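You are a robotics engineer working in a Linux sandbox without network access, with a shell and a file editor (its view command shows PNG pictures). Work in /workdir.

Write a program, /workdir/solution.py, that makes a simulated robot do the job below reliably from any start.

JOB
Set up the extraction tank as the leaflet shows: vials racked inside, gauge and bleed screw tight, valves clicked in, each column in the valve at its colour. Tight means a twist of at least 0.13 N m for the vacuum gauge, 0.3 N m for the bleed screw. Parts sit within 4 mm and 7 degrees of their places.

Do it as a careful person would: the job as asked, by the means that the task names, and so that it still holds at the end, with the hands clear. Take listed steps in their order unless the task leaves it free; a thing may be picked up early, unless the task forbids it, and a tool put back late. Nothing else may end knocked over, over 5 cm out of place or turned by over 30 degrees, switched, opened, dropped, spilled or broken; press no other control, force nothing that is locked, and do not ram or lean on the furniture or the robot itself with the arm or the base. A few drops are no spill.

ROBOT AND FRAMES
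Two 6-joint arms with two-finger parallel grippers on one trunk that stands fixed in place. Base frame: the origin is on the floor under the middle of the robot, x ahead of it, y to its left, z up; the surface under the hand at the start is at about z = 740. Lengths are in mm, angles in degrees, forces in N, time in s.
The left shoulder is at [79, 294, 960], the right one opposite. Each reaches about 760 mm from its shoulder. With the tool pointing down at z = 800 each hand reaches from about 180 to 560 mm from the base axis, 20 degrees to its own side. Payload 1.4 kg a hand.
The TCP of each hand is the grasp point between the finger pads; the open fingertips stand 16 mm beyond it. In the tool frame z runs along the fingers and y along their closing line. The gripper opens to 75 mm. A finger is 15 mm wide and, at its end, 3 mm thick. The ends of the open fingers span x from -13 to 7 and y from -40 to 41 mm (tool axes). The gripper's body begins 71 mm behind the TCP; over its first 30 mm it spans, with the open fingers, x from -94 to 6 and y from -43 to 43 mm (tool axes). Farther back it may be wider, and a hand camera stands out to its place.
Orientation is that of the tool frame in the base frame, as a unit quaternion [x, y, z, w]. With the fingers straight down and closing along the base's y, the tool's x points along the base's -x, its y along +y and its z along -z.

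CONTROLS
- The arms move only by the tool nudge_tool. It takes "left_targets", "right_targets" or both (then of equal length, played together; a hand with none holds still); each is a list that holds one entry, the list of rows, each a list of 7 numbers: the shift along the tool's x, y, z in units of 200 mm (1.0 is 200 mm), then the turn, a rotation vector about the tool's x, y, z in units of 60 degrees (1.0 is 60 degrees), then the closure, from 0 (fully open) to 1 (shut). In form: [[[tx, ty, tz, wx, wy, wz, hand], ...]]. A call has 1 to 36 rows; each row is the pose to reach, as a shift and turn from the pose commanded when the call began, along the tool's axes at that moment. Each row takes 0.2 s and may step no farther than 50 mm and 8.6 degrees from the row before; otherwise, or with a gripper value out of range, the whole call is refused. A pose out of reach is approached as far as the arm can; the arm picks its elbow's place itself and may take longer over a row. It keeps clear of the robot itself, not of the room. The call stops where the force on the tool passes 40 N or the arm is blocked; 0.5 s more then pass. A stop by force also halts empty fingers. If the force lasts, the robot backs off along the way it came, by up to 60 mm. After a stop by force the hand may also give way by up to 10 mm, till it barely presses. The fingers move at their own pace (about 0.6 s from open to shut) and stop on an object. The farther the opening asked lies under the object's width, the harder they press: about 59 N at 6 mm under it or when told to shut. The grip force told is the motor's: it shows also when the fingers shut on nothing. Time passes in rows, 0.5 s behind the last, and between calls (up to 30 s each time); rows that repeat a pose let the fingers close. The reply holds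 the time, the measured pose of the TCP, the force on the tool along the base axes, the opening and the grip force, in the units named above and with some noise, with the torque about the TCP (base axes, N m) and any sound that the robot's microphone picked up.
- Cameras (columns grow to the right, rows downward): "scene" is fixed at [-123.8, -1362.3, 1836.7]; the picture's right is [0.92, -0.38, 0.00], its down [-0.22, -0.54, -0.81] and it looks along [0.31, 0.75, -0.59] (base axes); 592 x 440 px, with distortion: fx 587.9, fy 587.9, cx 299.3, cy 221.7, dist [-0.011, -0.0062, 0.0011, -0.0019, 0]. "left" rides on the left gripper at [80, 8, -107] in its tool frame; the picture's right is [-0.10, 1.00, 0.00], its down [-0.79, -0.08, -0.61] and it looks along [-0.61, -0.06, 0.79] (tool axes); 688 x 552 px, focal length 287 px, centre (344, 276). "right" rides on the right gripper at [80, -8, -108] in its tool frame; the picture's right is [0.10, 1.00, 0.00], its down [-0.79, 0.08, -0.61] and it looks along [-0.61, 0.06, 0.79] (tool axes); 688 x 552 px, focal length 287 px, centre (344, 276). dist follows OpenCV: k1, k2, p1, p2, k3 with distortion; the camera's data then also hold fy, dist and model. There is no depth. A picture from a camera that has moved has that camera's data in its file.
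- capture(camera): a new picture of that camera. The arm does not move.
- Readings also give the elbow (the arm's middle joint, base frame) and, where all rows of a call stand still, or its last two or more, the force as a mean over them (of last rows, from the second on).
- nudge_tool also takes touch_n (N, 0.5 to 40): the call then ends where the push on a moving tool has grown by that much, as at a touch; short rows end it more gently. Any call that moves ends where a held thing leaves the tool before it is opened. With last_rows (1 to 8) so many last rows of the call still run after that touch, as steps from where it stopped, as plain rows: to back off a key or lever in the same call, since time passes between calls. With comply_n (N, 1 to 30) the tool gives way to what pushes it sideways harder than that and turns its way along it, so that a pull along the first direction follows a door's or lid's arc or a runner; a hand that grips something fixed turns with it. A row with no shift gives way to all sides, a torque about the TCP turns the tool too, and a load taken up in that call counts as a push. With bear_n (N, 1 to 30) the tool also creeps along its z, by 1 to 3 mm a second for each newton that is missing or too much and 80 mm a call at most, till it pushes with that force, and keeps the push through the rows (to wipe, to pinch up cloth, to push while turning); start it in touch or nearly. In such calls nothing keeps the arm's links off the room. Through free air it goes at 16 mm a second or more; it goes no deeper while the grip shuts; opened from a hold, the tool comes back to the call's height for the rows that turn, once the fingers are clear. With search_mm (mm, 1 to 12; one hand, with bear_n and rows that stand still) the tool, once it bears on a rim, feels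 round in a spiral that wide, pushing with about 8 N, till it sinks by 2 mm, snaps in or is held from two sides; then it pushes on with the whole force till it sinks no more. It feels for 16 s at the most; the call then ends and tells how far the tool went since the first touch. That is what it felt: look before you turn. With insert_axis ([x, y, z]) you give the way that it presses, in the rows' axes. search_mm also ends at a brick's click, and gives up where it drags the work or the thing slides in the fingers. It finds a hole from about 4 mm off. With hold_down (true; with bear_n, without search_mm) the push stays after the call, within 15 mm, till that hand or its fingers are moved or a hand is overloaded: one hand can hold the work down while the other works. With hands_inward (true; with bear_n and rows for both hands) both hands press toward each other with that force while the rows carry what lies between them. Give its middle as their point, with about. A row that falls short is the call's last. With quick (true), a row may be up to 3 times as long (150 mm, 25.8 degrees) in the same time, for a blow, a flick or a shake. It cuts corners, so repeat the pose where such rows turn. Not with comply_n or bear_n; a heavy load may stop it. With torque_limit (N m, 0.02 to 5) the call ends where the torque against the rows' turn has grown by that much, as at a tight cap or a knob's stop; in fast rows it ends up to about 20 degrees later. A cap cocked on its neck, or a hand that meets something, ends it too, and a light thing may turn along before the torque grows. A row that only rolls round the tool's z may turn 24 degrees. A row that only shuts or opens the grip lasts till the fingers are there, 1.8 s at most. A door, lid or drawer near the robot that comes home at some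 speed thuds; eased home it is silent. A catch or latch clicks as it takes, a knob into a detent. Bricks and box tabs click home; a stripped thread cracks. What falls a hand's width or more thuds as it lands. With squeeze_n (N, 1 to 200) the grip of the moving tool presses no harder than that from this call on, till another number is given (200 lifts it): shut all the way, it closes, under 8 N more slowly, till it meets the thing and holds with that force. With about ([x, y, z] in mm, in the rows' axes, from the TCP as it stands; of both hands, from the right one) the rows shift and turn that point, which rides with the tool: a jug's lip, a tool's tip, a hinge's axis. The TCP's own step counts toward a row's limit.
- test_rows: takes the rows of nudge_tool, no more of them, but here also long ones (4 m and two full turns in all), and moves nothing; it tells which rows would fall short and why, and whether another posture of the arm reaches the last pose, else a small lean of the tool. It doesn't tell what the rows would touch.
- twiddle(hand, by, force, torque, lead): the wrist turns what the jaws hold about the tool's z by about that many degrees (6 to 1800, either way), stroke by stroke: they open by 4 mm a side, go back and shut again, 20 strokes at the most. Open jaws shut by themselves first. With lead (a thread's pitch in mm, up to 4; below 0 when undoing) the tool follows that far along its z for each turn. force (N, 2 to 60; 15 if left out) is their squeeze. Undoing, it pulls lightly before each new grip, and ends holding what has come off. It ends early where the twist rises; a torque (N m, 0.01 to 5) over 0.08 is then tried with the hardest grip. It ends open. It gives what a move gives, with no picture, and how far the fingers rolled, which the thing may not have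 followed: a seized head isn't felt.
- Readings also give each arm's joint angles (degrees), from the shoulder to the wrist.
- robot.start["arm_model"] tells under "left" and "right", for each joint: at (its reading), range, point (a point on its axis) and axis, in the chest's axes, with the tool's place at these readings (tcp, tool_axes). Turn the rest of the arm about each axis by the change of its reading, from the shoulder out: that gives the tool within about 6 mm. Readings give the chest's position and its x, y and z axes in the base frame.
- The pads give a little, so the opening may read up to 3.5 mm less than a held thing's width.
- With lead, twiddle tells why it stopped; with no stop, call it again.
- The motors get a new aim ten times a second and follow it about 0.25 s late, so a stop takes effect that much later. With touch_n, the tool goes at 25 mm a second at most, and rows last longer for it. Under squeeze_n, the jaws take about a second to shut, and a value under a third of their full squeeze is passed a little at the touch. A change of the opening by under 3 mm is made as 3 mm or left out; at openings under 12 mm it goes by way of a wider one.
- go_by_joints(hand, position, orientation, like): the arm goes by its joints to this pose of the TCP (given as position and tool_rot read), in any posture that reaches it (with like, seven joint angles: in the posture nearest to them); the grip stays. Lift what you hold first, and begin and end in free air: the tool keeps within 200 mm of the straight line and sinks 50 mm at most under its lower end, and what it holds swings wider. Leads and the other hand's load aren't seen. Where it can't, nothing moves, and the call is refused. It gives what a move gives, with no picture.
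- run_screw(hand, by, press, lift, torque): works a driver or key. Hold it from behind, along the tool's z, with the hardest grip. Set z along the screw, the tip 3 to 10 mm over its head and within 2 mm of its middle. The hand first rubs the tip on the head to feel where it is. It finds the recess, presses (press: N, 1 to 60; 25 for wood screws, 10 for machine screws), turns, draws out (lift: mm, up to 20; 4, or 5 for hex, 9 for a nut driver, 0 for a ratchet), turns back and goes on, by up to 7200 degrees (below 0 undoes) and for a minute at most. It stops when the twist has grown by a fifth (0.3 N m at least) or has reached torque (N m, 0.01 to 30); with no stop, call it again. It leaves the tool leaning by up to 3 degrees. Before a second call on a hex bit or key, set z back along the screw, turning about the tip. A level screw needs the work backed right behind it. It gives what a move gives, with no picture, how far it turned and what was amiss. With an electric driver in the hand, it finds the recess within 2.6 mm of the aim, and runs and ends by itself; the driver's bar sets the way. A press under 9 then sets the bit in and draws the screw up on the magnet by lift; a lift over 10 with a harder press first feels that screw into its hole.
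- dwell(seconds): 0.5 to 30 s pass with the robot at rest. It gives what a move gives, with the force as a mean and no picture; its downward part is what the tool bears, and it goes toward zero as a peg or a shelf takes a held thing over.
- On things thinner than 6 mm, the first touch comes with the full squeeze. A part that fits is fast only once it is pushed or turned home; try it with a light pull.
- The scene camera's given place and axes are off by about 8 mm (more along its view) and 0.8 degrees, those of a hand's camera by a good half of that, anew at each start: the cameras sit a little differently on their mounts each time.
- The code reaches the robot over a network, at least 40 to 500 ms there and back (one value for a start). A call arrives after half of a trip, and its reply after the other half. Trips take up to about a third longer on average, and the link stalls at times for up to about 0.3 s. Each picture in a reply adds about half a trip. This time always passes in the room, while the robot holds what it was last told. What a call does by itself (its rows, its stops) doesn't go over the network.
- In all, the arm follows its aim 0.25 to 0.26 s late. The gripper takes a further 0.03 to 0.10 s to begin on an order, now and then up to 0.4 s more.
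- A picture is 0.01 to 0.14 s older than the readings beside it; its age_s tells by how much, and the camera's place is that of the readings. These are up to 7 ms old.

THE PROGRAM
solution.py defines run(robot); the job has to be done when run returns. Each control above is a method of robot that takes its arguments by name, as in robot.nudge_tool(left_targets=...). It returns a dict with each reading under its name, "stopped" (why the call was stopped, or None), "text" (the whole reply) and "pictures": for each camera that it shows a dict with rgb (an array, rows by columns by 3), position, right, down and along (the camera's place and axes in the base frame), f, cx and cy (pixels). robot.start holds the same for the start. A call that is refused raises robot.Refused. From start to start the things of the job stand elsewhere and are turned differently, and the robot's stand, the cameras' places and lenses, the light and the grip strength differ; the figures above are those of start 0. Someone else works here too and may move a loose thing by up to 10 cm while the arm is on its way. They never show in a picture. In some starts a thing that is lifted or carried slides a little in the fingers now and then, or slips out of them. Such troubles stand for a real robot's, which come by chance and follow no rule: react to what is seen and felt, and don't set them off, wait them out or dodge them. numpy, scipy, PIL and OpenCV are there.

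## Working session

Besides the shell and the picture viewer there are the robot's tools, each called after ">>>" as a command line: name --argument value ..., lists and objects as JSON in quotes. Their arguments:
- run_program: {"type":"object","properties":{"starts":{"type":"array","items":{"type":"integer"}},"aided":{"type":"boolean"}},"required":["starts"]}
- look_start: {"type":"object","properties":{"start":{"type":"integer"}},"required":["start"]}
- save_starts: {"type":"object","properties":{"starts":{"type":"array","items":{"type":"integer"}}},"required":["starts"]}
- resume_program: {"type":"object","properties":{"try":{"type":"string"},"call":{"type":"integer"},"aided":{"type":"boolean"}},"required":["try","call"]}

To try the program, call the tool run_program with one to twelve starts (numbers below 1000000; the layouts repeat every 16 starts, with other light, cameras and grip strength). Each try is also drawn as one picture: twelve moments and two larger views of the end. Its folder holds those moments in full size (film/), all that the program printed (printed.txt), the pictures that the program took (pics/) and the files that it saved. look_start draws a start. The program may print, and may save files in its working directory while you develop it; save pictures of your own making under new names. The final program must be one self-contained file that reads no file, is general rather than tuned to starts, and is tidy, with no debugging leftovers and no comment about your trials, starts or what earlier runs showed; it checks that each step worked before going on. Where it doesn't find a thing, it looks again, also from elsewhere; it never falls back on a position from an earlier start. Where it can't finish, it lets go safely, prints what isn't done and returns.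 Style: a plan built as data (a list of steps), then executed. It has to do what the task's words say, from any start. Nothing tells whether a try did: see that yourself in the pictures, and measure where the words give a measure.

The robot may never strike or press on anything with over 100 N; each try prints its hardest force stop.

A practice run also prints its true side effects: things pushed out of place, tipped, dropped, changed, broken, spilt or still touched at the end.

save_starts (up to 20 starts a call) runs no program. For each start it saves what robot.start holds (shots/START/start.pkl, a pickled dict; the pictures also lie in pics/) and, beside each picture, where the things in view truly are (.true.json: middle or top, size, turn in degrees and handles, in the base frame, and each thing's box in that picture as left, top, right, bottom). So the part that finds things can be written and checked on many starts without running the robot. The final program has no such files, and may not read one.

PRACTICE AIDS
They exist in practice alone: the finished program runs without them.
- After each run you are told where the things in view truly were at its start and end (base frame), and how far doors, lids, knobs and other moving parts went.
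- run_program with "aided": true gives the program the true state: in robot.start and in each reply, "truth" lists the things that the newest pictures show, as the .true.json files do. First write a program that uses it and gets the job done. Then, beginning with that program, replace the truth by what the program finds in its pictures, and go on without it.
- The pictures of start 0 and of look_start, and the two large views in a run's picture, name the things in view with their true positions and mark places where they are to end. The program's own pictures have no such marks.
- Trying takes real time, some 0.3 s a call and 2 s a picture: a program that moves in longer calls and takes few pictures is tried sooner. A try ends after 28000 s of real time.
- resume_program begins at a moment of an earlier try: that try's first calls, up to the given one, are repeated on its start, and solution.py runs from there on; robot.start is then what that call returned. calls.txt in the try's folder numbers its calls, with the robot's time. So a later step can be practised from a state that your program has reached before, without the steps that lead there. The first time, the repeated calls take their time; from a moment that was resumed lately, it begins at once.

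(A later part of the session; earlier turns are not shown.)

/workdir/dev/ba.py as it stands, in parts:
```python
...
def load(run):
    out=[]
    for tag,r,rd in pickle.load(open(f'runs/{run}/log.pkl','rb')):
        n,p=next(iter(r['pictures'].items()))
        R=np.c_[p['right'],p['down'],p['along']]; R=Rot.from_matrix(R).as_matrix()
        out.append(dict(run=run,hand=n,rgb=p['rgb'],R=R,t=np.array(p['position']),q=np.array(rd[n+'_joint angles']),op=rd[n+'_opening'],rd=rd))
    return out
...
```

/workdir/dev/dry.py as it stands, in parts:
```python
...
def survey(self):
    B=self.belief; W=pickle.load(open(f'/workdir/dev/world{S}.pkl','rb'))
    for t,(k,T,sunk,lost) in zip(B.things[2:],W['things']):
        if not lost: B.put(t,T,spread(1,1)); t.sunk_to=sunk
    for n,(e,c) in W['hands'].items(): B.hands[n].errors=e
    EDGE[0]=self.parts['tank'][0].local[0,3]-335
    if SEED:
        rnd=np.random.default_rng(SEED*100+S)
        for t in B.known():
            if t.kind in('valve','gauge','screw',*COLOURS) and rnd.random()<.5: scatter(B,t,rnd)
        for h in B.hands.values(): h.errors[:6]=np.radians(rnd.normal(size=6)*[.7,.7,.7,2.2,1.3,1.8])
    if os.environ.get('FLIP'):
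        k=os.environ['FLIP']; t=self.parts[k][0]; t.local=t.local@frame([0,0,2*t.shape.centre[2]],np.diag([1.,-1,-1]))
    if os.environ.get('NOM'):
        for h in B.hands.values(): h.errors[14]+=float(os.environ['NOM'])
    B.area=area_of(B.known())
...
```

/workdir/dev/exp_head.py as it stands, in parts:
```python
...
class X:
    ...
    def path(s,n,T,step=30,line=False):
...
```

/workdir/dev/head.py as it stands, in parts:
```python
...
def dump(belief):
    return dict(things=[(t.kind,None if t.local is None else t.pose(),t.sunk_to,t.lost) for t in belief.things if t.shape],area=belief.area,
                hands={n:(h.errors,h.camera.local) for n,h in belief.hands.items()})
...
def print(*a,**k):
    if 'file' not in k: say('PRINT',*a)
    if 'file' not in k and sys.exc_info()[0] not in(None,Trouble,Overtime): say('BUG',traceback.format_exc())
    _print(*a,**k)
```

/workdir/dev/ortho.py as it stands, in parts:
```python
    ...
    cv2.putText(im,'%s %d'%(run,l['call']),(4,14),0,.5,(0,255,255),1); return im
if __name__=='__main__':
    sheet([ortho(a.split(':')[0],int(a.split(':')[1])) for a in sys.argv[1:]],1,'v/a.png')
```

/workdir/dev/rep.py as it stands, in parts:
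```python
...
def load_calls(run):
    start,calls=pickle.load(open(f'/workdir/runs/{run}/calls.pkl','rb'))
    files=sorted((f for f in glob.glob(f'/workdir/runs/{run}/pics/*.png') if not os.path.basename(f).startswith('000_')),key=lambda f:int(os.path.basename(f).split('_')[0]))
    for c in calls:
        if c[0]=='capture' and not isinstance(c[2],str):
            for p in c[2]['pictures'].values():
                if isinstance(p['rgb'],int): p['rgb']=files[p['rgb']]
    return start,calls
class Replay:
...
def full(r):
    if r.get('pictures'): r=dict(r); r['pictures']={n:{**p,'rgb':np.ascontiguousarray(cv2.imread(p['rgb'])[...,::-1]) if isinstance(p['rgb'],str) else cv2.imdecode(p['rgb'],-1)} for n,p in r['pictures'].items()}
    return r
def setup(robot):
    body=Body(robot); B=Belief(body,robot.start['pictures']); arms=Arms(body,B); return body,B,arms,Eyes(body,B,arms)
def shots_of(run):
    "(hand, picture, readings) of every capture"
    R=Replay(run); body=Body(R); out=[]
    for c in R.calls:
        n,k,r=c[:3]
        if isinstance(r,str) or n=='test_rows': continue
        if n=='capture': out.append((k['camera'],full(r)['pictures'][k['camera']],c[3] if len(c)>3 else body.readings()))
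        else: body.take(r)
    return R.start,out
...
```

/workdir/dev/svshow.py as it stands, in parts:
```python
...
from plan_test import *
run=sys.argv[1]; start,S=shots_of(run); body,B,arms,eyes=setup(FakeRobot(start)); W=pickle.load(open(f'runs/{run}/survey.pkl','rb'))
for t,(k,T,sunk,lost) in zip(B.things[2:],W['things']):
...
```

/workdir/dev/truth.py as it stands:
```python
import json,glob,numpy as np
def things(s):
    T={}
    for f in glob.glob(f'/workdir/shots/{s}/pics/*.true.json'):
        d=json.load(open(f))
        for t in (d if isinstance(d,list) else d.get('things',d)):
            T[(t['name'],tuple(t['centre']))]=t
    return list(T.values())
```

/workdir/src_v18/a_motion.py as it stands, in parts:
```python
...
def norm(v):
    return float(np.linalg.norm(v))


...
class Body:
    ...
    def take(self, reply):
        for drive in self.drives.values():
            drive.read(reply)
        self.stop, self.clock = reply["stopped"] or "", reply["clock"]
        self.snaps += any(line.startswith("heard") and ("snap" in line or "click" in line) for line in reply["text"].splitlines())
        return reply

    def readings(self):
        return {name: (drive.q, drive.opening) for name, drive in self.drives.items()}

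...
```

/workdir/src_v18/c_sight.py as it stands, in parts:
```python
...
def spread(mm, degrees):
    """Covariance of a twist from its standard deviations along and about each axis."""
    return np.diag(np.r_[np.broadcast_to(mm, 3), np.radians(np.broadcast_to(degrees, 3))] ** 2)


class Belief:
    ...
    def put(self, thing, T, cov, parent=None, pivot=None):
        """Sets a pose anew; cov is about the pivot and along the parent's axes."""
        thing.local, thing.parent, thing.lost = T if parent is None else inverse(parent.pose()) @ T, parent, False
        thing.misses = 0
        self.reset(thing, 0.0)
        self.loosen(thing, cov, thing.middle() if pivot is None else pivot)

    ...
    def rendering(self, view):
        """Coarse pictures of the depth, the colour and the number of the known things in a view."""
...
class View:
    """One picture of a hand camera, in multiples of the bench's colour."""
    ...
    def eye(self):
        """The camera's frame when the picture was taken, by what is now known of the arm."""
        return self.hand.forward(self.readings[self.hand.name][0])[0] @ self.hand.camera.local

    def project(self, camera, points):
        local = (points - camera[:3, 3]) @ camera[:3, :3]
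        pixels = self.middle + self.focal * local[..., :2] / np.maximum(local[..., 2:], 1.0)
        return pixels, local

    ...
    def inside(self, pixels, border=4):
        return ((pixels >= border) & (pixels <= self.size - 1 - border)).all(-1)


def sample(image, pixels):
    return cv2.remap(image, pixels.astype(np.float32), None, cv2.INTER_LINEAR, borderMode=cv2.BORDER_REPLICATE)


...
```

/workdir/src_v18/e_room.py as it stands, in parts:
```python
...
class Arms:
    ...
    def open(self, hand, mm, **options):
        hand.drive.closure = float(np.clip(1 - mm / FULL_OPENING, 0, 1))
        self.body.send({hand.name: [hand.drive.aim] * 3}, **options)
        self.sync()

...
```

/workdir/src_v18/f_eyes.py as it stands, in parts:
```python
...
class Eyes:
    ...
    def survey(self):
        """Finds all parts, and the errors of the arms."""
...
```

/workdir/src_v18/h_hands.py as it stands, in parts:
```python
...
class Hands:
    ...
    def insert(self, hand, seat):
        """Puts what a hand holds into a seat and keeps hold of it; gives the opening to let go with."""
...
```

```bash
cd /workdir; cat src/c_sight.py
```

```text
# ---------------------------------------------------------------- what is believed

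class Thing:
    """A part, or a camera: its frame within its parent, which is a hand, another thing or nothing."""

    def __init__(self, kind, slot):
        self.kind, self.slot = kind, slot
        self.name = kind + " column" * (kind in COLOURS)
        self.shape = SHAPES.get(kind)
        self.local, self.parent = None, None
        self.big = self.shape is not None and self.shape.radius > 60
        self.lost = self.shape is not None
        self.misses = 0                           # how many pictures in a row have failed to show it
        self.sunk_to = 0.0                        # the height up to which it is in a holder
        self.failed = []                          # the hands and grips that have not worked on it
        self.goal = None                          # the seat that it is bound for
        self.fast = False                         # whether a catch or a thread holds it there

    def pose(self):
        return self.local if self.parent is None else self.parent.pose() @ self.local

    def middle(self):
        return apply(self.pose(), self.shape.centre)

    def root(self):
        return self if self.parent is None else self.parent.root()

    def twists(self):
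        """How the frame moves (at the base's origin) with each uncertain number."""
        J, R = np.zeros((6, UNKNOWNS)), np.eye(3)
        if self.parent is not None:
            J, R = self.parent.twists(), self.parent.pose()[:3, :3]
        J[:, self.slot] = carried(-self.pose()[:3, 3]) @ np.kron(np.eye(2), R)
        return J

    def correct(self, step):
        self.local = twisted(self.local, step, self.local[:3, 3])


# A place within a host (None: the bench). It is entered from depth mm above; a thing less than slack mm over it is in.
# Its lock is what makes a thing fast there, if anything does: "snap" or "thread".
Seat = namedtuple("Seat", "host frame depth slack lock", defaults=(4.0, None))


def seat_frame(seat):
    return seat.frame if seat.host is None else seat.host.pose() @ seat.frame


def offset_from(thing, seat):
    """How far a thing is beside and above its seat, and by how many degrees it leans.

    A long thing is measured at its worse end, a round one at its foot or where it passes the seat's mouth."""
    T, S = thing.pose(), seat_frame(seat)
    sunk = np.clip(S[2, 3] + seat.depth - T[2, 3], 0, seat.depth)
    points = np.outer([-1, 1], [thing.shape.half[0], 0, 0]) if thing.big else [sunk * UP]
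    errors = apply(T, points) - apply(S, points)
    return np.linalg.norm(errors[:, :2], axis=1).max(), errors[:, 2].max(), np.degrees(np.arccos(np.clip(T[:3, 2] @ S[:3, 2], -1, 1)))


def is_in(thing, seat):
    beside, above, lean = offset_from(thing, seat)
    if seat.host is None:
        return beside < 18 and above < 8 and lean < 30
    return beside < 3.5 + (2 if thing.big else seat.depth / 30) and -5 < above < seat.slack and lean < 12


class Hand:
    """The true tool frame of an arm. Its errors: 6 joint offsets, 6 of play, 2 of sag and 5 of the shoulder's place."""

    def __init__(self, drive, slot):
        self.drive, self.name, self.chain, self.slot = drive, drive.name, drive.chain, slot
        self.side = 1 if self.name == "left" else -1
        self.errors = np.r_[np.zeros(12), SAG, np.zeros(5)]
        self.q, self.opening = drive.q, drive.opening
        self.parent = self.camera = self.held = self.gripped = self.source = self.grey = None
        self.kind, self.lost = "hand", False
        self.cache = (None, None)

    @property
    def shape(self):
        return gripper(round(self.opening), self.side)

    def holds(self):
        return self.held is not None and self.opening > 0.65 * self.gripped

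    def effects(self, q):
        torques = self.chain.weight_torques(q)
        return np.c_[np.eye(6), np.eye(6), torques * [0, 1, 1, 0, 0, 0], torques * [0, 0, 0, 1, 1, 1]]

    def base(self):
        return twisted(np.eye(4), np.r_[self.errors[14:], 0], self.chain.points[0])

    def forward(self, q):
        """The true tool frame and joint axes for a reading."""
        T, points, axes = self.chain.forward(q + self.effects(q) @ self.errors[:14])
        base = self.base()
        return base @ T, apply(base, points), axes @ base[:3, :3].T

    def solve(self, T, exact=True):
        """The reading at which the tool truly has a frame; None if it is out of reach."""
        true = self.chain.solve(inverse(self.base()) @ T)
        if true is None:
            return None
        q = true - self.errors[:6]
        if exact:
            q = true - self.effects(q) @ self.errors[:14]
        return q if self.leeway(q) > 0 else None

    def leeway(self, q):
        """How many degrees the tightest joint has left, as it is read and as it truly stands."""
        offsets = self.errors[:6]
        return np.degrees(min((q + np.minimum(offsets, 0) - self.chain.low - STAY_OFF).min(),
                              (self.chain.high - STAY_OFF * [1, 1, 0, 1, 1, 1] - q - np.maximum(offsets, 0)).min()))

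    def trunk_room(self, q, opening=40):
        """How far the hand keeps from the robot's body, both truly and as the robot reckons."""
        corners = gripper(round(opening), self.side).extremes
        return TRUNK.distance(np.vstack([apply(T, corners) for T in (self.forward(q)[0], self.chain.forward(q)[0])])).min()

    def state(self):
        key = self.q.tobytes() + self.errors.tobytes()
        if key != self.cache[0]:
            self.cache = key, self.forward(self.q)
        return self.cache[1]

    def pose(self):
        return self.state()[0]

    def root(self):
        return self

    def twists(self):
        _, points, axes = self.state()
        J = np.zeros((6, UNKNOWNS))
        J[:, self.slot] = np.c_[np.vstack([np.cross(points, axes).T, axes.T]) @ self.effects(self.q),
                                carried(-points[0])[:, :5]]
        return J

    def correct(self, step):
        self.errors = self.errors + step


ARM_ERRORS = 19
UNKNOWNS = 2 * ARM_ERRORS + 6 * 26
COARSE = 4                                        # pixels to one of a rendering
PLAY = np.radians([0.07, 0.06, 0.08, 0.12, 0.1, 0.1])
STAY_OFF = np.radians([2, 2, 10, 1.5, 20, 1.5])    # from the joints' ends and from singular postures
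SAG = np.radians([0.03, 0.45])                    # per N m, of the big and of the small joints


def carried(offset):
    """Takes a twist to a point that lies at an offset from its own."""
    M = np.eye(6)
    M[:3, 3:] = np.cross(offset, np.eye(3))
    return M


def twisted(T, twist, centre):
    R = turn(twist[3:])
    return frame(centre + twist[:3] + R @ (T[:3, 3] - centre), R @ T[:3, :3])


def spread(mm, degrees):
    """Covariance of a twist from its standard deviations along and about each axis."""
    return np.diag(np.r_[np.broadcast_to(mm, 3), np.radians(np.broadcast_to(degrees, 3))] ** 2)


class Belief:
    """A Kalman filter over the arms' errors, the cameras' mounts and the poses of all parts."""

    def __init__(self, body, pictures):
        self.cov = np.zeros((UNKNOWNS, UNKNOWNS))
        self.hands = {name: Hand(drive, slice(ARM_ERRORS * k, ARM_ERRORS * (k + 1)))
                      for k, (name, drive) in enumerate(body.drives.items())}
        self.things = []
        self.area = None                          # the corners of the part of the bench that the job takes up
        for name, hand in self.hands.items():
            picture = pictures[name]
            axes = Rotation.from_matrix(np.c_[picture["right"], picture["down"], picture["along"]]).as_matrix()
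            hand.camera = self.add("camera")
            hand.camera.local, hand.camera.parent = inverse(hand.drive.told) @ frame(picture["position"], axes), hand
        self.forget_arms()

    def add(self, kind):
        first = 2 * ARM_ERRORS + 6 * len(self.things)
        self.things.append(Thing(kind, slice(first, first + 6)))
        return self.things[-1]

    def known(self):
        return [thing for thing in self.things if thing.shape and not thing.root().lost]

    def lose(self, thing):
        thing.local, thing.parent, thing.lost = thing.pose(), None, True

    def forget(self, thing):
        thing.local, thing.parent, thing.lost = None, None, True
        self.reset(thing, 0.0)

    def other(self, hand):
        return self.hands["right" if hand.name == "left" else "left"]

    def reset(self, block, cov):
        self.cov[block.slot, :] = self.cov[:, block.slot] = 0
        self.cov[block.slot, block.slot] = cov

    def forget_arms(self):
        for hand in self.hands.values():
            self.reset(hand, np.diag(np.r_[np.radians([0.8, 0.8, 0.8, 2.8, 1.6, 2.2]), PLAY, 0.6 * SAG,
                                           13, 4, 4, np.radians([0.4, 0.8])] ** 2))
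            self.reset(hand.camera, spread([6, 5, 7], 0.6))

    def put(self, thing, T, cov, parent=None, pivot=None):
        """Sets a pose anew; cov is about the pivot and along the parent's axes."""
        thing.local, thing.parent, thing.lost = T if parent is None else inverse(parent.pose()) @ T, parent, False
        thing.misses = 0
        self.reset(thing, 0.0)
        self.loosen(thing, cov, thing.middle() if pivot is None else pivot)

    def loosen(self, thing, cov, pivot):
        R = np.eye(3) if thing.parent is None else thing.parent.pose()[:3, :3]
        M = carried((thing.pose()[:3, 3] - pivot) @ R)
        self.cov[thing.slot, thing.slot] += M @ cov @ M.T

    def advance(self, readings):
        """Takes new joint readings and openings; the play fades with the way gone."""
        for name, (q, opening) in readings.items():
            hand = self.hands[name]
            kept = np.exp(-np.abs(q - hand.q).max() / 0.5)
            play = slice(hand.slot.start + 6, hand.slot.start + 12)
            self.cov[play, :] *= kept
            self.cov[:, play] *= kept
            self.cov[play, play] += np.diag(PLAY ** 2 * (1 - kept ** 2))
            hand.errors = hand.errors * np.r_[np.ones(6), np.full(6, kept), np.ones(7)]
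            hand.q, hand.opening = q, opening

    def link(self, thing, seer):
        """How a thing's middle moves against another frame with each uncertain number."""
        return carried(apply(thing.pose(), thing.shape.centre)) @ (thing.twists() - seer.twists())

    def doubt(self, thing, seer):
        H = self.link(thing, seer)
        return H @ self.cov @ H.T

    def slack(self, hand, point):
        """How unsure it is where a point by the known things lies, as a hand's camera sees it."""
        anchors = [thing.twists() for thing in self.known() if thing.parent is None][:1]
        H = carried(point) @ (hand.camera.twists() - sum(anchors))
        return H @ self.cov @ H.T

    def scene(self, *without):
        things = self.known() + list(self.hands.values())
        return [(thing.shape, thing.pose()) for thing in things if thing not in without] + [(TRUNK, np.eye(4))]

    def rendering(self, view):
        """Coarse pictures of the depth, the colour and the number of the known things in a view."""
        self.advance(view.readings)
        eye = view.hand.camera.pose()
        grid = np.dstack(np.meshgrid(*(np.arange(0, n, COARSE) + (COARSE - 1) / 2 for n in view.size)))
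        rays = view.rays(eye, grid.reshape(-1, 2))
        reach, colour, owner = cast(self.scene(), eye[:3, 3], rays)
        depth = (reach * (rays @ eye[:3, 2])).astype(np.float32).reshape(grid.shape[:2])
        near = cv2.erode(depth, np.ones((5, 5)))
        return np.where(near < 135, near, depth), colour.reshape(*depth.shape, 3).astype(np.float32), owner.reshape(depth.shape)

    def misfit(self, fit):
        """The twist from where a fit saw its thing to where it is believed to be."""
        now, seen = fit.thing.pose(), fit.camera.pose() @ fit.relative
        centre = fit.thing.shape.centre
        return np.r_[apply(now, centre) - apply(seen, centre), turn_of(now[:3, :3] @ seen[:3, :3].T)]

    def surprise(self, fit):
        """Squared Mahalanobis distance between a fit and the belief."""
        weight, pull = fit.information()
        pull = pull - weight @ self.misfit(fit)
        return float(pull @ np.linalg.pinv(weight + weight @ self.doubt(fit.thing, fit.camera) @ weight, 1e-13) @ pull)

    def update(self, fit):
        total = np.zeros(UNKNOWNS)
        for _ in range(4):
            weight, pull = fit.information()
            H = self.link(fit.thing, fit.camera)
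            gain = self.cov @ H.T @ np.linalg.inv(np.eye(6) + weight @ H @ self.cov @ H.T)
            step = gain @ (pull - weight @ (self.misfit(fit) - H @ total)) - total
            total += step
            for block in [*self.hands.values(), *self.things]:
                if block.parent is not None or block.shape is not None and step[block.slot].any():
                    block.correct(step[block.slot])
            if norm((H @ step) * [1, 1, 1, 200, 200, 200]) < 1:
                break
        self.cov -= gain @ weight @ H @ self.cov
        self.cov = (self.cov + self.cov.T) / 2


# ---------------------------------------------------------------- pictures

class View:
    """One picture of a hand camera, in multiples of the bench's colour."""

    def __init__(self, belief, hand, picture, readings):
        self.hand, self.readings = hand, readings
        self.focal, self.middle = picture["f"], np.array([picture["cx"], picture["cy"]]) - 0.5
        rgb = cv2.GaussianBlur(np.asarray(picture["rgb"], np.float32), (0, 0), 0.7)
        self.size = np.array(rgb.shape[1::-1])
        belief.advance(readings)
        pixels = np.dstack(np.meshgrid(*(np.arange(6, n, 12) for n in self.size))).reshape(-1, 2)
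        eye, rays = self.eye()[:3, 3], self.rays(self.eye(), pixels)
        reach = (BENCH - eye[2]) / np.minimum(rays[:, 2], -1e-3)
        bare = (reach < 450) & within_reach(eye + reach[:, None] * rays) & np.isinf(cast(belief.scene(), eye, rays)[0])
        if bare.sum() > 200 or hand.grey is None:
            hand.grey = commonest(rgb[pixels[bare, 1], pixels[bare, 0]], hand.grey)
        self.image, self.ceiling = rgb / hand.grey.astype(np.float32), 255 / hand.grey

    def eye(self):
        """The camera's frame when the picture was taken, by what is now known of the arm."""
        return self.hand.forward(self.readings[self.hand.name][0])[0] @ self.hand.camera.local

    def project(self, camera, points):
        local = (points - camera[:3, 3]) @ camera[:3, :3]
        pixels = self.middle + self.focal * local[..., :2] / np.maximum(local[..., 2:], 1.0)
        return pixels, local

    def rays(self, camera, pixels):
        return unit(np.c_[(pixels - self.middle) / self.focal, np.ones(len(pixels))]) @ camera[:3, :3].T

    def inside(self, pixels, border=4):
        return ((pixels >= border) & (pixels <= self.size - 1 - border)).all(-1)


def sample(image, pixels):
    return cv2.remap(image, pixels.astype(np.float32), None, cv2.INTER_LINEAR, borderMode=cv2.BORDER_REPLICATE)


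def commonest(colours, guess=None):
    grey = np.percentile(colours, 60, axis=0) if guess is None else guess
    for width in (0.35, 0.25, 0.15, 0.1):
        near = np.abs(colours / grey - 1).max(1) < width
        grey = np.median(colours[near], axis=0) if near.any() else grey
    return grey


def within_reach(places):
    return (places[:, 0] > 130) & (places[:, 0] < 780) & (np.abs(places[:, 1]) < 720)


def cast(scene, eye, rays):
    """Distance, colour and place in the scene (a list of shapes with frames) of what each ray hits."""
    reach, colour, owner = np.full(len(rays), np.inf), np.ones((len(rays), 3)), np.full(len(rays), -1)
    for k, (shape, T) in enumerate(scene):
        to = apply(T, shape.centre) - eye
        near = np.flatnonzero(to @ to - np.maximum(rays @ to, 0) ** 2 < shape.radius ** 2)
        if len(near):
            t, tone, normal = shape.cast(apply(inverse(T), eye), rays[near] @ T[:3, :3])
            first = t < reach[near]
            near = near[first]
            reach[near], owner[near] = t[first], k
            colour[near] = tone[first] * (0.67 + 0.33 * normal[first] @ T[2, :3])[:, None]
    return reach, colour, owner


class Fit:
    """Fits the edges of a thing to a picture, starting from a pose with a given doubt."""

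    def __init__(self, view, thing, T, doubt, others):
        self.view, self.thing, self.others = view, thing, others
        self.camera = view.hand.camera
        self.eye = self.camera.pose()
        self.T, self.moved = T, np.zeros(6)
        self.support = self.amount = 0.0
        self.doubt = doubt + spread(0.3, 0.1)
        if self.outline() and (not self.search() or self.outline()):
            self.refine()
        self.relative = inverse(self.eye) @ self.T

    def outline(self):
        """Chooses the edge points that show, each with the step of colour expected across it."""
        view, shape, eye = self.view, self.thing.shape, self.eye[:3, 3]
        scale = norm(apply(self.T, shape.centre) - eye) / view.focal
        points, directions = shape.edges(apply(inverse(self.T), eye), scale * (5 if self.thing.big else 2.2))
        points, directions = apply(self.T, points), directions @ self.T[:3, :3].T
        pixels, local = view.project(self.eye, points)
        along = view.project(self.eye, points + directions)[0] - pixels
        keep = view.inside(pixels) & (local[:, 2] > 30) & (np.linalg.norm(along, axis=1) * scale > 0.25)
        points, pixels, across = points[keep], pixels[keep], unit(along[keep])[:, ::-1] * [1, -1]
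        if len(points) < 8:
            return False
        offsets = np.array([0, -1.4, 1.4])[:, None, None]
        scene = [(shape, self.T)] + self.others
        reach, colour, owner = (a.reshape(3, len(points), -1) for a in
                                cast(scene, eye, view.rays(self.eye, (pixels + offsets * across).reshape(-1, 2))))
        depth = np.linalg.norm(points - eye, axis=1)
        wide = cast(self.others, eye, view.rays(self.eye, (pixels + 2.5 * offsets[1:] * across).reshape(-1, 2)))[0]
        self.expect(colour[1], colour[2])
        keep = (reach[0, :, 0] > depth - 0.8) & (wide.reshape(2, -1).min(0) > depth - 6) & (self.size > 1.5)
        keep &= (owner[1:, :, 0] == 0).any(0) & ((points[:, 2] > self.thing.sunk_to) | self.thing.big)
        self.points, self.across = apply(inverse(self.T), points[keep]), across[keep]
        self.expect(colour[1, keep], colour[2, keep])
        return keep.sum() >= 8

    def expect(self, before, after):
        """Sets the steps of colour in a measure that makes little of light and shade on either side."""
        before, after = np.minimum(before, self.view.ceiling), np.minimum(after, self.view.ceiling)
        sides = np.stack([before, after], 2)
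        self.whiten = np.linalg.inv(np.linalg.cholesky(0.065 ** 2 * np.eye(3) + 0.1 ** 2 * sides @ sides.transpose(0, 2, 1)))
        step = np.einsum("nij,nj->ni", self.whiten, after - before)
        self.contrast, self.size = unit(step), np.linalg.norm(step, axis=1)
        self.worth, self.brighter = np.minimum(self.size / 4, 1), np.sign((after - before).sum(1))

    def profiles(self, offsets):
        """How sharply the colour steps as expected, at offsets across each edge; and the edges' leverage."""
        points = apply(self.T, self.points)
        pixels, local = self.view.project(self.eye, points)
        lever = np.c_[self.across, -(self.across * local[:, :2]).sum(1) / local[:, 2]] * self.view.focal / local[:, 2:]
        lever = lever @ self.eye[:3, :3].T
        lever = np.c_[lever, np.cross(points - apply(self.T, self.thing.shape.centre), lever)]
        if offsets is None:
            return lever
        places = pixels[:, None] + offsets[:, None] * self.across[:, None]
        half = 0.8 * self.across[:, None]
        steps = (sample(self.view.image, places + half) - sample(self.view.image, places - half)) @ self.whiten.transpose(0, 2, 1)
        along = np.einsum("ntc,nc->nt", steps, self.contrast)
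        stray = np.sqrt(np.maximum((steps ** 2).sum(2) - along ** 2, 0))
        return np.maximum(along - 0.4 * stray, 0) * self.view.inside(places, 1), lever

    def shift(self, twist):
        self.T = twisted(self.T, twist, apply(self.T, self.thing.shape.centre))
        self.moved += twist

    def search(self):
        """Tries many poses within the doubt; says whether the best lies well off the first."""
        root = np.linalg.cholesky(self.doubt + 1e-12 * np.eye(6))
        width = np.percentile(np.linalg.norm(self.profiles(None) @ root, axis=1), 90)
        if width < 0.7:
            return False
        span = min(3 * width + 2, 60)
        step = 0.5 if span < 12 else 1.0
        offsets = np.arange(-span, span, step)
        strength, lever = self.profiles(offsets)
        strength = (strength / (strength + 0.12 * self.size[:, None])).astype(np.float32)
        strength *= self.worth[:, None] * 60 / self.worth.sum()
        some = slice(None, None, len(lever) // 300 + 1)
        strength, lever = strength[some] * some.step, lever[some] @ root
        random = np.random.default_rng(0)
        best, scatter = np.zeros((1, 6)), 1.2
        while True:
            blur = max(0.25 * scatter * width, 0.5)
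            smooth = cv2.GaussianBlur(strength, (2 * int(3 * blur / step) + 1, 1), blur / step) * max(1.0, blur / 1.2)
            tries = np.vstack([best, best[random.integers(len(best), size=700)] + scatter * random.normal(size=(700, 6))])
            at = np.clip((tries @ lever.T + span) / step + 0.5, 0, len(offsets) - 1).astype(int)
            score = smooth[np.arange(len(lever)), at].sum(1) - 0.25 * (tries ** 2).sum(1)
            best = tries[np.argsort(-score)[:12]]
            if scatter * width < 0.8:
                break
            scatter *= 0.6
        self.shift(root @ best[0])
        return np.abs(lever @ best[0]).max() > 2

    def refine(self):
        offsets = np.arange(-3, 3.01, 0.5)
        prior = np.linalg.inv(self.doubt)
        for window in (1.6, 1.2, 1.0, 0.8):
            strength, lever = self.profiles(offsets)
            rows = np.arange(len(strength))
            peak = np.clip((strength * np.exp(-0.5 * (offsets / (1.5 * window)) ** 2)).argmax(1), 2, len(offsets) - 3)
            for _ in range(2):
                peak = np.clip(peak + np.sign(strength[rows, peak + 1] - strength[rows, peak - 1]).astype(int)
                               * (np.maximum(strength[rows, peak + 1], strength[rows, peak - 1]) > strength[rows, peak]),
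                               1, len(offsets) - 2)
            before, top, after = (strength[rows, peak + k] for k in (-1, 0, 1))
            error = offsets[peak] + 0.25 * (after - before) / np.maximum(2 * top - before - after, 1e-6)
            sure = np.clip((top - 0.12) / (0.14 * self.size), 0, 1) * (top >= np.maximum(before, after))
            error = np.clip(error, -3, 3)
            weights = sure * self.worth / (1 + (error / window) ** 2) ** 2 / 0.6 ** 2
            # Blur lets bright parts swell into dark ones; that shared shift is left out of the fit.
            swell = self.brighter * weights / np.sqrt(weights.sum() + 1 / 0.25 ** 2)
            self.weight = lever.T @ (weights[:, None] * lever) - np.outer(swell @ lever, swell @ lever)
            self.pull = lever.T @ (weights * error) - (swell @ lever) * (swell @ error)
            step = np.linalg.solve(self.weight + prior, self.pull - prior @ self.moved)
            self.shift(step)
            self.pull -= self.weight @ step
        self.errors, self.sure = error - lever @ step, sure
        worth = self.worth ** 2
        self.amount = worth.sum()
        self.support = float((worth * sure * (np.abs(self.errors) < 1.2)).sum() / worth.sum())

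    def information(self):
        """The fit as a quadratic in the thing's twist, no sharper than the shapes are true."""
        R = np.kron(np.eye(2), self.camera.pose()[:3, :3] @ self.eye[:3, :3].T)
        soften = np.linalg.inv(np.eye(6) + self.weight @ spread(0.2, 10 / self.thing.shape.radius))
        return R @ soften @ self.weight @ R.T, R @ soften @ self.pull


class FingerFit(Fit):
    """Fits the outline of a hand's own open fingers, which tells how its camera is mounted."""

    def outline(self):
        hand, points, across = self.thing, [], []
        for sign in (-1, 1):
            outer = np.c_[FINGER[:, 1], sign * (hand.opening / 2 + FINGER[:, 3]), FINGER[:, 0]]
            inner = np.c_[FINGER[:, 2], np.full(len(FINGER), sign * hand.opening / 2), FINGER[:, 0]]
            for line, outward in ((outer[1:-1], sign), (inner[1:-2], -sign)):
                for a, b in zip(line, line[1:]):
                    points.append(spaced(a, b, 1.5))
                    ends = self.view.project(self.eye, apply(self.T, [a, b, a + [0, outward, 0]]))[0]
                    normal = unit(ends[1] - ends[0])[::-1] * [1, -1]
                    across.append(np.tile(normal * np.sign(normal @ (ends[2] - ends[0])), (len(points[-1]), 1)))
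        self.points, self.across = np.vstack(points), np.vstack(across)
        self.expect(np.full((len(self.points), 3), 0.4), np.ones((len(self.points), 3)))
        return True
```

```bash
cd /workdir; cat dev/t_sv.py; sed -n 40,70p dev/rep.py; ls /tmp/sv | tr '\n' ' '
```

```text
from rep import *
for run in sys.argv[1:]:
    B,eyes,V=offline_survey(run); print(run,compare(B,int(run.split('start')[1])),[t.middle()[:2].round() for t in B.known() if t.kind=='strip'],[t.kind for t in eyes.doubts],B.area.ravel().round())
    start,S=shots_of(run); body,B,arms,eyes=setup(FakeRobot(start)); V=[]; left=list(S)
    def views_of(hand,looks,origin=(0,0)):
        for _ in looks:
            if not left or left[0][0]!=hand.name: return
            n,p,r=left.pop(0); V.append(View(B,hand,p,r)); V[-1].grey=hand.grey; yield V[-1]
    eyes.doubts=[]; _r=eyes.replay
    def replay(views): eyes.last=_r(views); return eyes.last
    eyes.replay=replay; eyes.bears_out=lambda t,v:eyes.doubts.append(t) or True
    eyes.views_of=views_of; eyes.survey(); return B,eyes,V
def wire(view,B,things,s=2,gain=150):
    B.advance(view.readings); eye=view.hand.camera.pose()
    im=np.ascontiguousarray(cv2.resize(np.clip(view.image*gain,0,255).astype(np.uint8)[...,::-1],None,fx=s,fy=s,interpolation=cv2.INTER_CUBIC))
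    for t in things:
        T=t.pose(); pts=t.shape.edges(apply(inverse(T),eye[:3,3]),3)[0]; px,l=view.project(eye,apply(T,pts))
        for p in px[(l[:,2]>30)&view.inside(px)]: cv2.circle(im,tuple(np.round(((p+.5)*s-.5)*16).astype(int)),10,(0,255,0),-1,cv2.LINE_AA,4)
    return np.ascontiguousarray(im[::-1,::-1])
def compare(B,s):
    TT=truth_things(s%16); C=np.array([t['centre'] for t in TT]); lid=B.things[2]
    W=[T for k,T in true_things(s) if k=='lid'][0]@inverse(lid.pose()); o=[]
    for t in B.things[2:]:
        if t.lost: o.append(t.kind[:3]+':LOST'); continue
        c=apply(W,t.middle()); d=np.linalg.norm(C-c,axis=1).min()
        if d>4 and t.kind not in('strip','tray'): o.append('%s:%.1f'%(t.kind[:3],d) if d<15 else '%s(%d,%d,%d)'%(t.kind[:3],*c))
    return ' '.join(o)
012_start1.pkl 012_start14.pkl 012_start2.pkl 012_start9.pkl 013_start16.pkl 013_start17.pkl 013_start18.pkl 013_start19.pkl 013_start20.pkl 013_start21.pkl 013_start22.pkl 013_start24.pkl 013_start31.pkl 014_start23.pkl 014_start27.pkl 014_start28.pkl 014_start29.pkl 014_start32.pkl 014_start33.pkl 014_start34.pkl 014_start36.pkl 014_start37.pkl 014_start41.pkl 014_start42.pkl 014_start47.pkl 
```

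```bash
cd /workdir; export OPENBLAS_NUM_THREADS=1; cat > dev/t_edge0.py <<'E'
"""cache rectified strips of the survey pictures"""
from rep import *
def strips(B,V):
    out=[]; front=B.area[0,0]; xs=np.arange(front-130,front+20,1.); ys=np.arange(B.area[0,1],B.area[1,1],3.)
    P=np.dstack([*np.meshgrid(xs,ys,indexing='ij'),np.full((len(xs),len(ys)),740.)])
    for v in V:
        depth,_,owner=B.rendering(v); px,l=v.project(v.eye(),P)
        free=cv2.erode((depth>1e4).astype(np.uint8),np.ones((3,3)))
        ok=v.inside(px)&(l[...,2]>30)&(cv2.remap(free,((px-1.5)/4).astype('f4'),None,cv2.INTER_NEAREST)>0)
        out.append((sample(v.image,px),ok,v.eye()[:3,3]))
    return xs,ys,out
if __name__=='__main__':
  os.makedirs('/tmp/edge',exist_ok=True)
  for run in sys.argv[1:]:
    W=pickle.load(open(f'runs/{run}/survey.pkl','rb')); start,calls=load_calls(run)
    S=pickle.load(open(f'runs/{run}/states.pkl','rb')); n=S[1][1]['call'] if len(S)>1 else len(calls)
    R=Replay(run); body,B,arms,eyes=setup(R)
    for t,(k,T,sunk,lost) in zip(B.things[2:],W['things']):
        if not lost: B.put(t,T,spread(1,1)); t.sunk_to=sunk
    for h,(e,c) in W['hands'].items(): B.hands[h].errors=e; B.hands[h].camera.local=c; B.hands[h].errors[6:12]=0
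    B.area=W['area']; V=[]
    for c in calls[:n]:
        nm,k,r=c[:3]
        if isinstance(r,str) or nm=='test_rows': continue
        if nm=='capture': V.append(View(B,B.hands[k['camera']],full(r)['pictures'][k['camera']],body.readings()))
        else: body.take(r)
    r=strips(B,V); pickle.dump(r,open(f'/tmp/edge/{run}.pkl','wb')); print(run,B.area[0,0].round(),[int(o[1].mean()*100) for o in r[2]],[int(o[2][0]) for o in r[2]])
E
python dev/t_edge0.py $(ls runs | grep "^01[678]_")
```

```text
016_start35 150.0 [0, 0, 0, 5, 0, 0, 0, 0, 0, 5, 0, 0] [302, 179, 256, 252, 183, 90, 287, 171, 256, 253, 130, 89]
016_start39 301.0 [25, 4, 0, 61, 3, 0, 32, 3, 0, 61, 4, 0] [297, 297, 423, 425, 299, 257, 296, 299, 431, 425, 305, 270]
016_start67 150.0 [0, 0, 0, 6, 0, 0, 0, 0, 0, 5, 0, 0] [295, 163, 248, 248, 178, 83, 297, 179, 257, 250, 134, 90]
016_start71 301.0 [24, 3, 0, 61, 2, 0, 30, 3, 0, 62, 4, 0] [298, 297, 426, 428, 303, 266, 304, 300, 432, 421, 303, 265]
017_start39 301.0 [24, 4, 0, 61, 3, 0, 32, 2, 0, 61, 4, 0, 79, 23, 31] [298, 295, 422, 424, 297, 258, 295, 300, 431, 423, 302, 269, 233, 65, 125]
018_start64 252.0 [14, 1, 0, 58, 3, 0, 15, 0, 0, 58, 2, 0] [291, 261, 392, 384, 262, 222, 295, 262, 390, 391, 269, 227]
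018_start65 312.0 [18, 16, 0, 71, 4, 3, 49, 16, 0, 60, 10, 1] [287, 261, 389, 388, 264, 223, 293, 271, 400, 398, 274, 231]
018_start66 179.0 [1, 7, 0, 23, 2, 0, 1, 3, 0, 25, 1, 0] [285, 167, 268, 267, 170, 103, 288, 171, 260, 258, 136, 95]
018_start68 195.0 [4, 11, 0, 36, 5, 0, 0, 3, 0, 39, 3, 0] [283, 172, 307, 311, 181, 165, 293, 194, 326, 319, 197, 163]
018_start69 307.0 [18, 6, 0, 55, 8, 0, 36, 6, 0, 64, 4, 0] [299, 291, 421, 420, 294, 253, 287, 292, 421, 416, 294, 255]
018_start70 282.0 [25, 21, 0, 60, 10, 2, 28, 18, 0, 60, 12, 4] [305, 222, 355, 349, 231, 187, 283, 224, 351, 352, 229, 187]
018_start73 261.0 [25, 9, 0, 68, 2, 0, 18, 8, 0, 57, 8, 0] [291, 236, 367, 362, 243, 198, 293, 241, 368, 365, 242, 205]
018_start74 279.0 [17, 0, 0, 48, 2, 0, 27, 0, 0, 44, 6, 0, 0, 29, 27, 0, 12, 48, 0, 0, 30, 30, 0, 19, 43, 0] [292, 283, 415, 412, 289, 248, 297, 285, 415, 408, 288, 248, 400, 290, 507, 324, 322, 251, 381, 401, 292, 504, 326, 320, 253, 384]
018_start75 316.0 [24, 11, 0, 61, 4, 0, 45, 10, 0, 60, 5, 0] [290, 283, 414, 416, 287, 248, 295, 285, 416, 411, 289, 250]
018_start79 329.0 [38, 11, 0, 61, 3, 0, 44, 9, 0, 55, 7, 0] [303, 295, 419, 424, 297, 254, 293, 299, 430, 427, 301, 264]
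018_start83 149.0 [0, 0, 0, 6, 0, 0, 0, 0, 0, 5, 0, 0, 0, 1, 4, 0, 0, 0, 1, 9, 0, 0, 0, 0] [293, 170, 253, 250, 173, 92, 293, 175, 259, 256, 131, 95, 241, 169, 357, 94, 226, 246, 174, 350, 181, 167, 97, 229]
018_start87 301.0 [27, 4, 0, 65, 3, 0, 39, 5, 0, 66, 5, 0] [293, 294, 419, 422, 295, 252, 292, 291, 425, 417, 297, 256]
```

```bash
cd /workdir; export OPENBLAS_NUM_THREADS=1; cat > /tmp/e1.py <<'E'
import sys; sys.path.insert(0,'/workdir/dev')
from rep import *
rows=[]
for run in ['016_start39','016_start71','018_start64','018_start65','018_start69','018_start70','018_start73','018_start74','018_start75','018_start79','018_start87']:
    xs,ys,out=pickle.load(open(f'/tmp/edge/{run}.pkl','rb'))
    ims=[]
    for k in (0,3,6,9):
        im,ok,eye=out[k]; im=np.clip(im*150,0,255).astype(np.uint8)[...,::-1]*ok[...,None]
        ims.append(cv2.resize(np.ascontiguousarray(im[::-1,::-1]),(330,130),interpolation=cv2.INTER_AREA))
    r=np.hstack(ims); cv2.putText(r,run,(3,12),0,.45,(0,255,255),1); rows.append(r)
cv2.imwrite('v/a.png',np.vstack(rows))
E
python /tmp/e1.py
```

```text
(no output)
```

View /workdir/v/a.png

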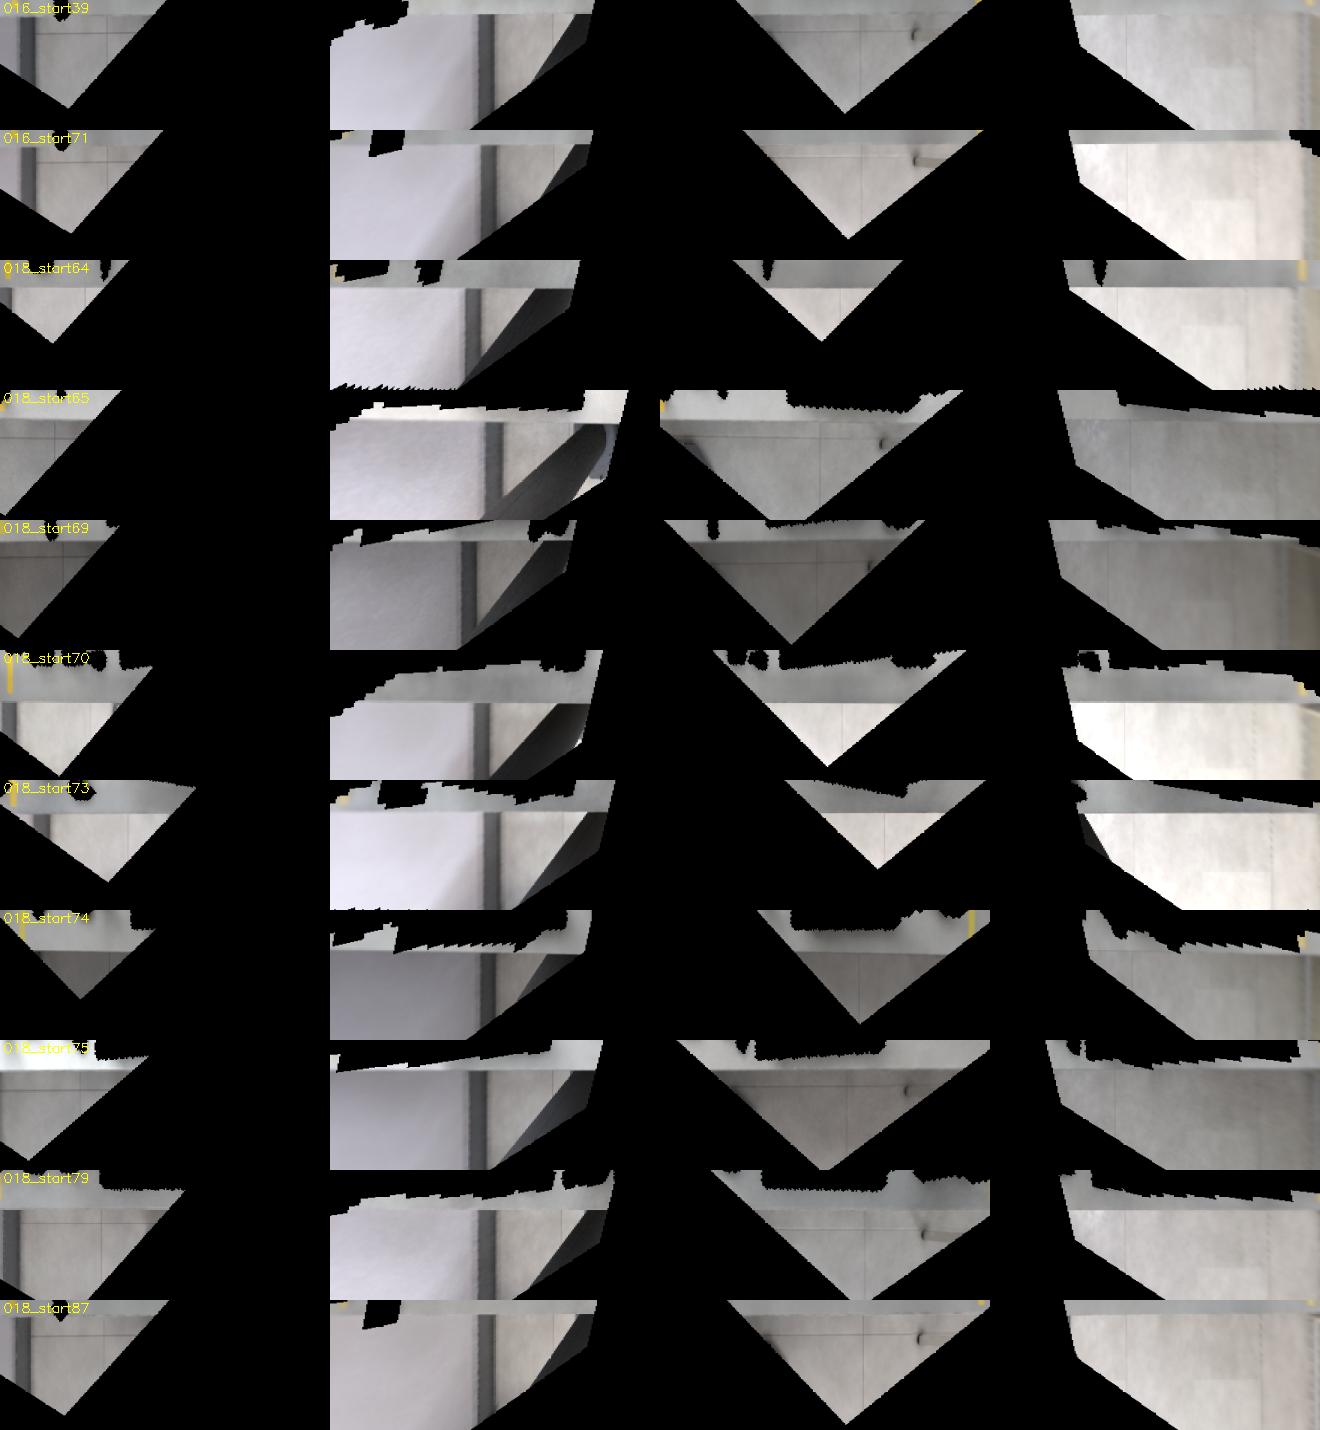

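```bash
cd /workdir; export OPENBLAS_NUM_THREADS=1; cat > /tmp/e2.py <<'E'
import sys; sys.path.insert(0,'/workdir/dev')
from rep import *
for f in sorted(glob.glob('/tmp/edge/*.pkl')):
    xs,ys,out=pickle.load(open(f,'rb')); hit=0; seen=0
    for im,ok,eye in out:
        im=cv2.blur(im,(5,3)); v=cv2.erode(ok.astype(np.uint8),np.ones((9,5)))>0
        step=np.zeros(ok.shape); step[3:-3]=np.linalg.norm(np.log(im[6:]+.05)-np.log(im[:-6]+.05),axis=2); v[:3]=v[-3:]=0
        hit=hit+v*np.minimum(step/.12,1); seen=seen+v
    R=[]
    for slope in np.linspace(-.04,.04,9):
        sh=np.round(slope*(ys-ys.mean())).astype(int); i=np.clip(np.arange(len(xs))[:,None]+sh,0,len(xs)-1); j=np.arange(len(ys))
        R.append(hit[i,j].sum(1)/(seen[i,j].sum(1)+30))
    R=np.array(R); a,b=np.unravel_index(R.argmax(),R.shape); far=np.abs(xs-xs[b])>14
    print(f[10:-4],'front %.0f edge %.0f slope %.2f score %.2f next %.2f n %d'%(xs[130],xs[b],np.linspace(-.04,.04,9)[a],R.max(),R[:,far].max(),seen[b].sum()))
E
python /tmp/e2.py
```

```text
016_start35 front 150 edge 150 slope 0.00 score 0.79 next 0.32 n 112
016_start39 front 301 edge 305 slope 0.00 score 0.72 next 0.38 n 671
016_start67 front 150 edge 150 slope 0.00 score 0.76 next 0.41 n 100
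016_start71 front 301 edge 304 slope -0.01 score 0.84 next 0.33 n 659
017_start39 front 301 edge 305 slope -0.01 score 0.78 next 0.46 n 958
018_start64 front 252 edge 239 slope 0.00 score 0.93 next 0.29 n 527
018_start65 front 312 edge 295 slope 0.01 score 0.90 next 0.43 n 811
018_start66 front 179 edge 192 slope 0.03 score 0.81 next 0.64 n 373
018_start68 front 195 edge 194 slope 0.00 score 0.86 next 0.63 n 485
018_start69 front 307 edge 303 slope 0.00 score 0.94 next 0.81 n 655
018_start70 front 282 edge 240 slope 0.00 score 0.95 next 0.49 n 725
018_start73 front 261 edge 242 slope 0.00 score 0.95 next 0.38 n 630
018_start74 front 279 edge 250 slope 0.01 score 0.94 next 0.58 n 1177
018_start75 front 316 edge 303 slope 0.00 score 0.95 next 0.55 n 671
018_start79 front 329 edge 304 slope 0.00 score 0.79 next 0.62 n 700
018_start83 front 149 edge 147 slope 0.02 score 0.81 next 0.55 n 127
018_start87 front 301 edge 304 slope -0.01 score 0.75 next 0.41 n 762
```

```bash
cd /workdir; export OPENBLAS_NUM_THREADS=1; cat > /tmp/e2.py <<'E'
import sys; sys.path.insert(0,'/workdir/dev')
from rep import *
K=np.array([1,0,0,-3,0,0,0,0,0,3,0,0,-1],np.float32)[:,None]/2*1
K=np.zeros((17,1),np.float32); K[[0,1,2,14,15,16]]=np.array([1,1,1,-1,-1,-1])[:,None]/3*3/7; K[[4,5,6]]=-1/3; K[[10,11,12]]=1/3; K*=7/4
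for f in sorted(glob.glob('/tmp/edge/*.pkl')):
    xs,ys,out=pickle.load(open(f,'rb')); hit=0; seen=0
    for im,ok,eye in out:
        step=np.linalg.norm(cv2.filter2D(cv2.blur(np.log(im+.05),(9,1)),-1,K),axis=2); v=cv2.erode(ok.astype(np.uint8),np.ones((17,9)))>0
        hit=hit+v*np.clip(step/.08-.4,0,1); seen=seen+v
    R=[]
    for slope in np.linspace(-.04,.04,9):
        sh=np.round(slope*(ys-ys.mean())).astype(int); i=np.clip(np.arange(len(xs))[:,None]+sh,0,len(xs)-1); j=np.arange(len(ys))
        R.append(hit[i,j].sum(1)/(seen[i,j].sum(1)+30))
    R=np.array(R); a,b=np.unravel_index(R.argmax(),R.shape); far=np.abs(xs-xs[b])>14
    print(f[10:-4],'front %.0f edge %.0f slope %.2f score %.2f next %.2f at %.0f n %d'%(xs[130],xs[b],np.linspace(-.04,.04,9)[a],R.max(),R[:,far].max(),xs[far][R[:,far].max(0).argmax()],seen[b].sum()))
E
python /tmp/e2.py
```

```text
016_start35 front 150 edge 153 slope 0.00 score 0.66 next 0.33 at 168 n 58
016_start39 front 301 edge 305 slope -0.01 score 0.70 next 0.37 at 287 n 604
016_start67 front 150 edge 153 slope 0.00 score 0.58 next 0.13 at 168 n 43
016_start71 front 301 edge 304 slope -0.01 score 0.77 next 0.31 at 285 n 568
017_start39 front 301 edge 305 slope -0.01 score 0.74 next 0.46 at 287 n 861
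018_start64 front 252 edge 239 slope 0.00 score 0.92 next 0.25 at 224 n 462
018_start65 front 312 edge 302 slope 0.01 score 0.92 next 0.54 at 287 n 486
018_start66 front 179 edge 194 slope 0.00 score 0.68 next 0.08 at 171 n 317
018_start68 front 195 edge 192 slope 0.00 score 0.85 next 0.27 at 209 n 416
018_start69 front 307 edge 303 slope -0.01 score 0.94 next 0.38 at 280 n 496
018_start70 front 282 edge 240 slope 0.00 score 0.94 next 0.22 at 255 n 658
018_start73 front 261 edge 242 slope 0.00 score 0.94 next 0.20 at 227 n 541
018_start74 front 279 edge 252 slope 0.02 score 0.94 next 0.44 at 237 n 925
018_start75 front 316 edge 302 slope 0.00 score 0.93 next 0.39 at 287 n 523
018_start79 front 329 edge 303 slope 0.00 score 0.76 next 0.33 at 282 n 636
018_start83 front 149 edge 150 slope 0.02 score 0.74 next 0.47 at 135 n 97
018_start87 front 301 edge 303 slope -0.01 score 0.70 next 0.37 at 283 n 684
```

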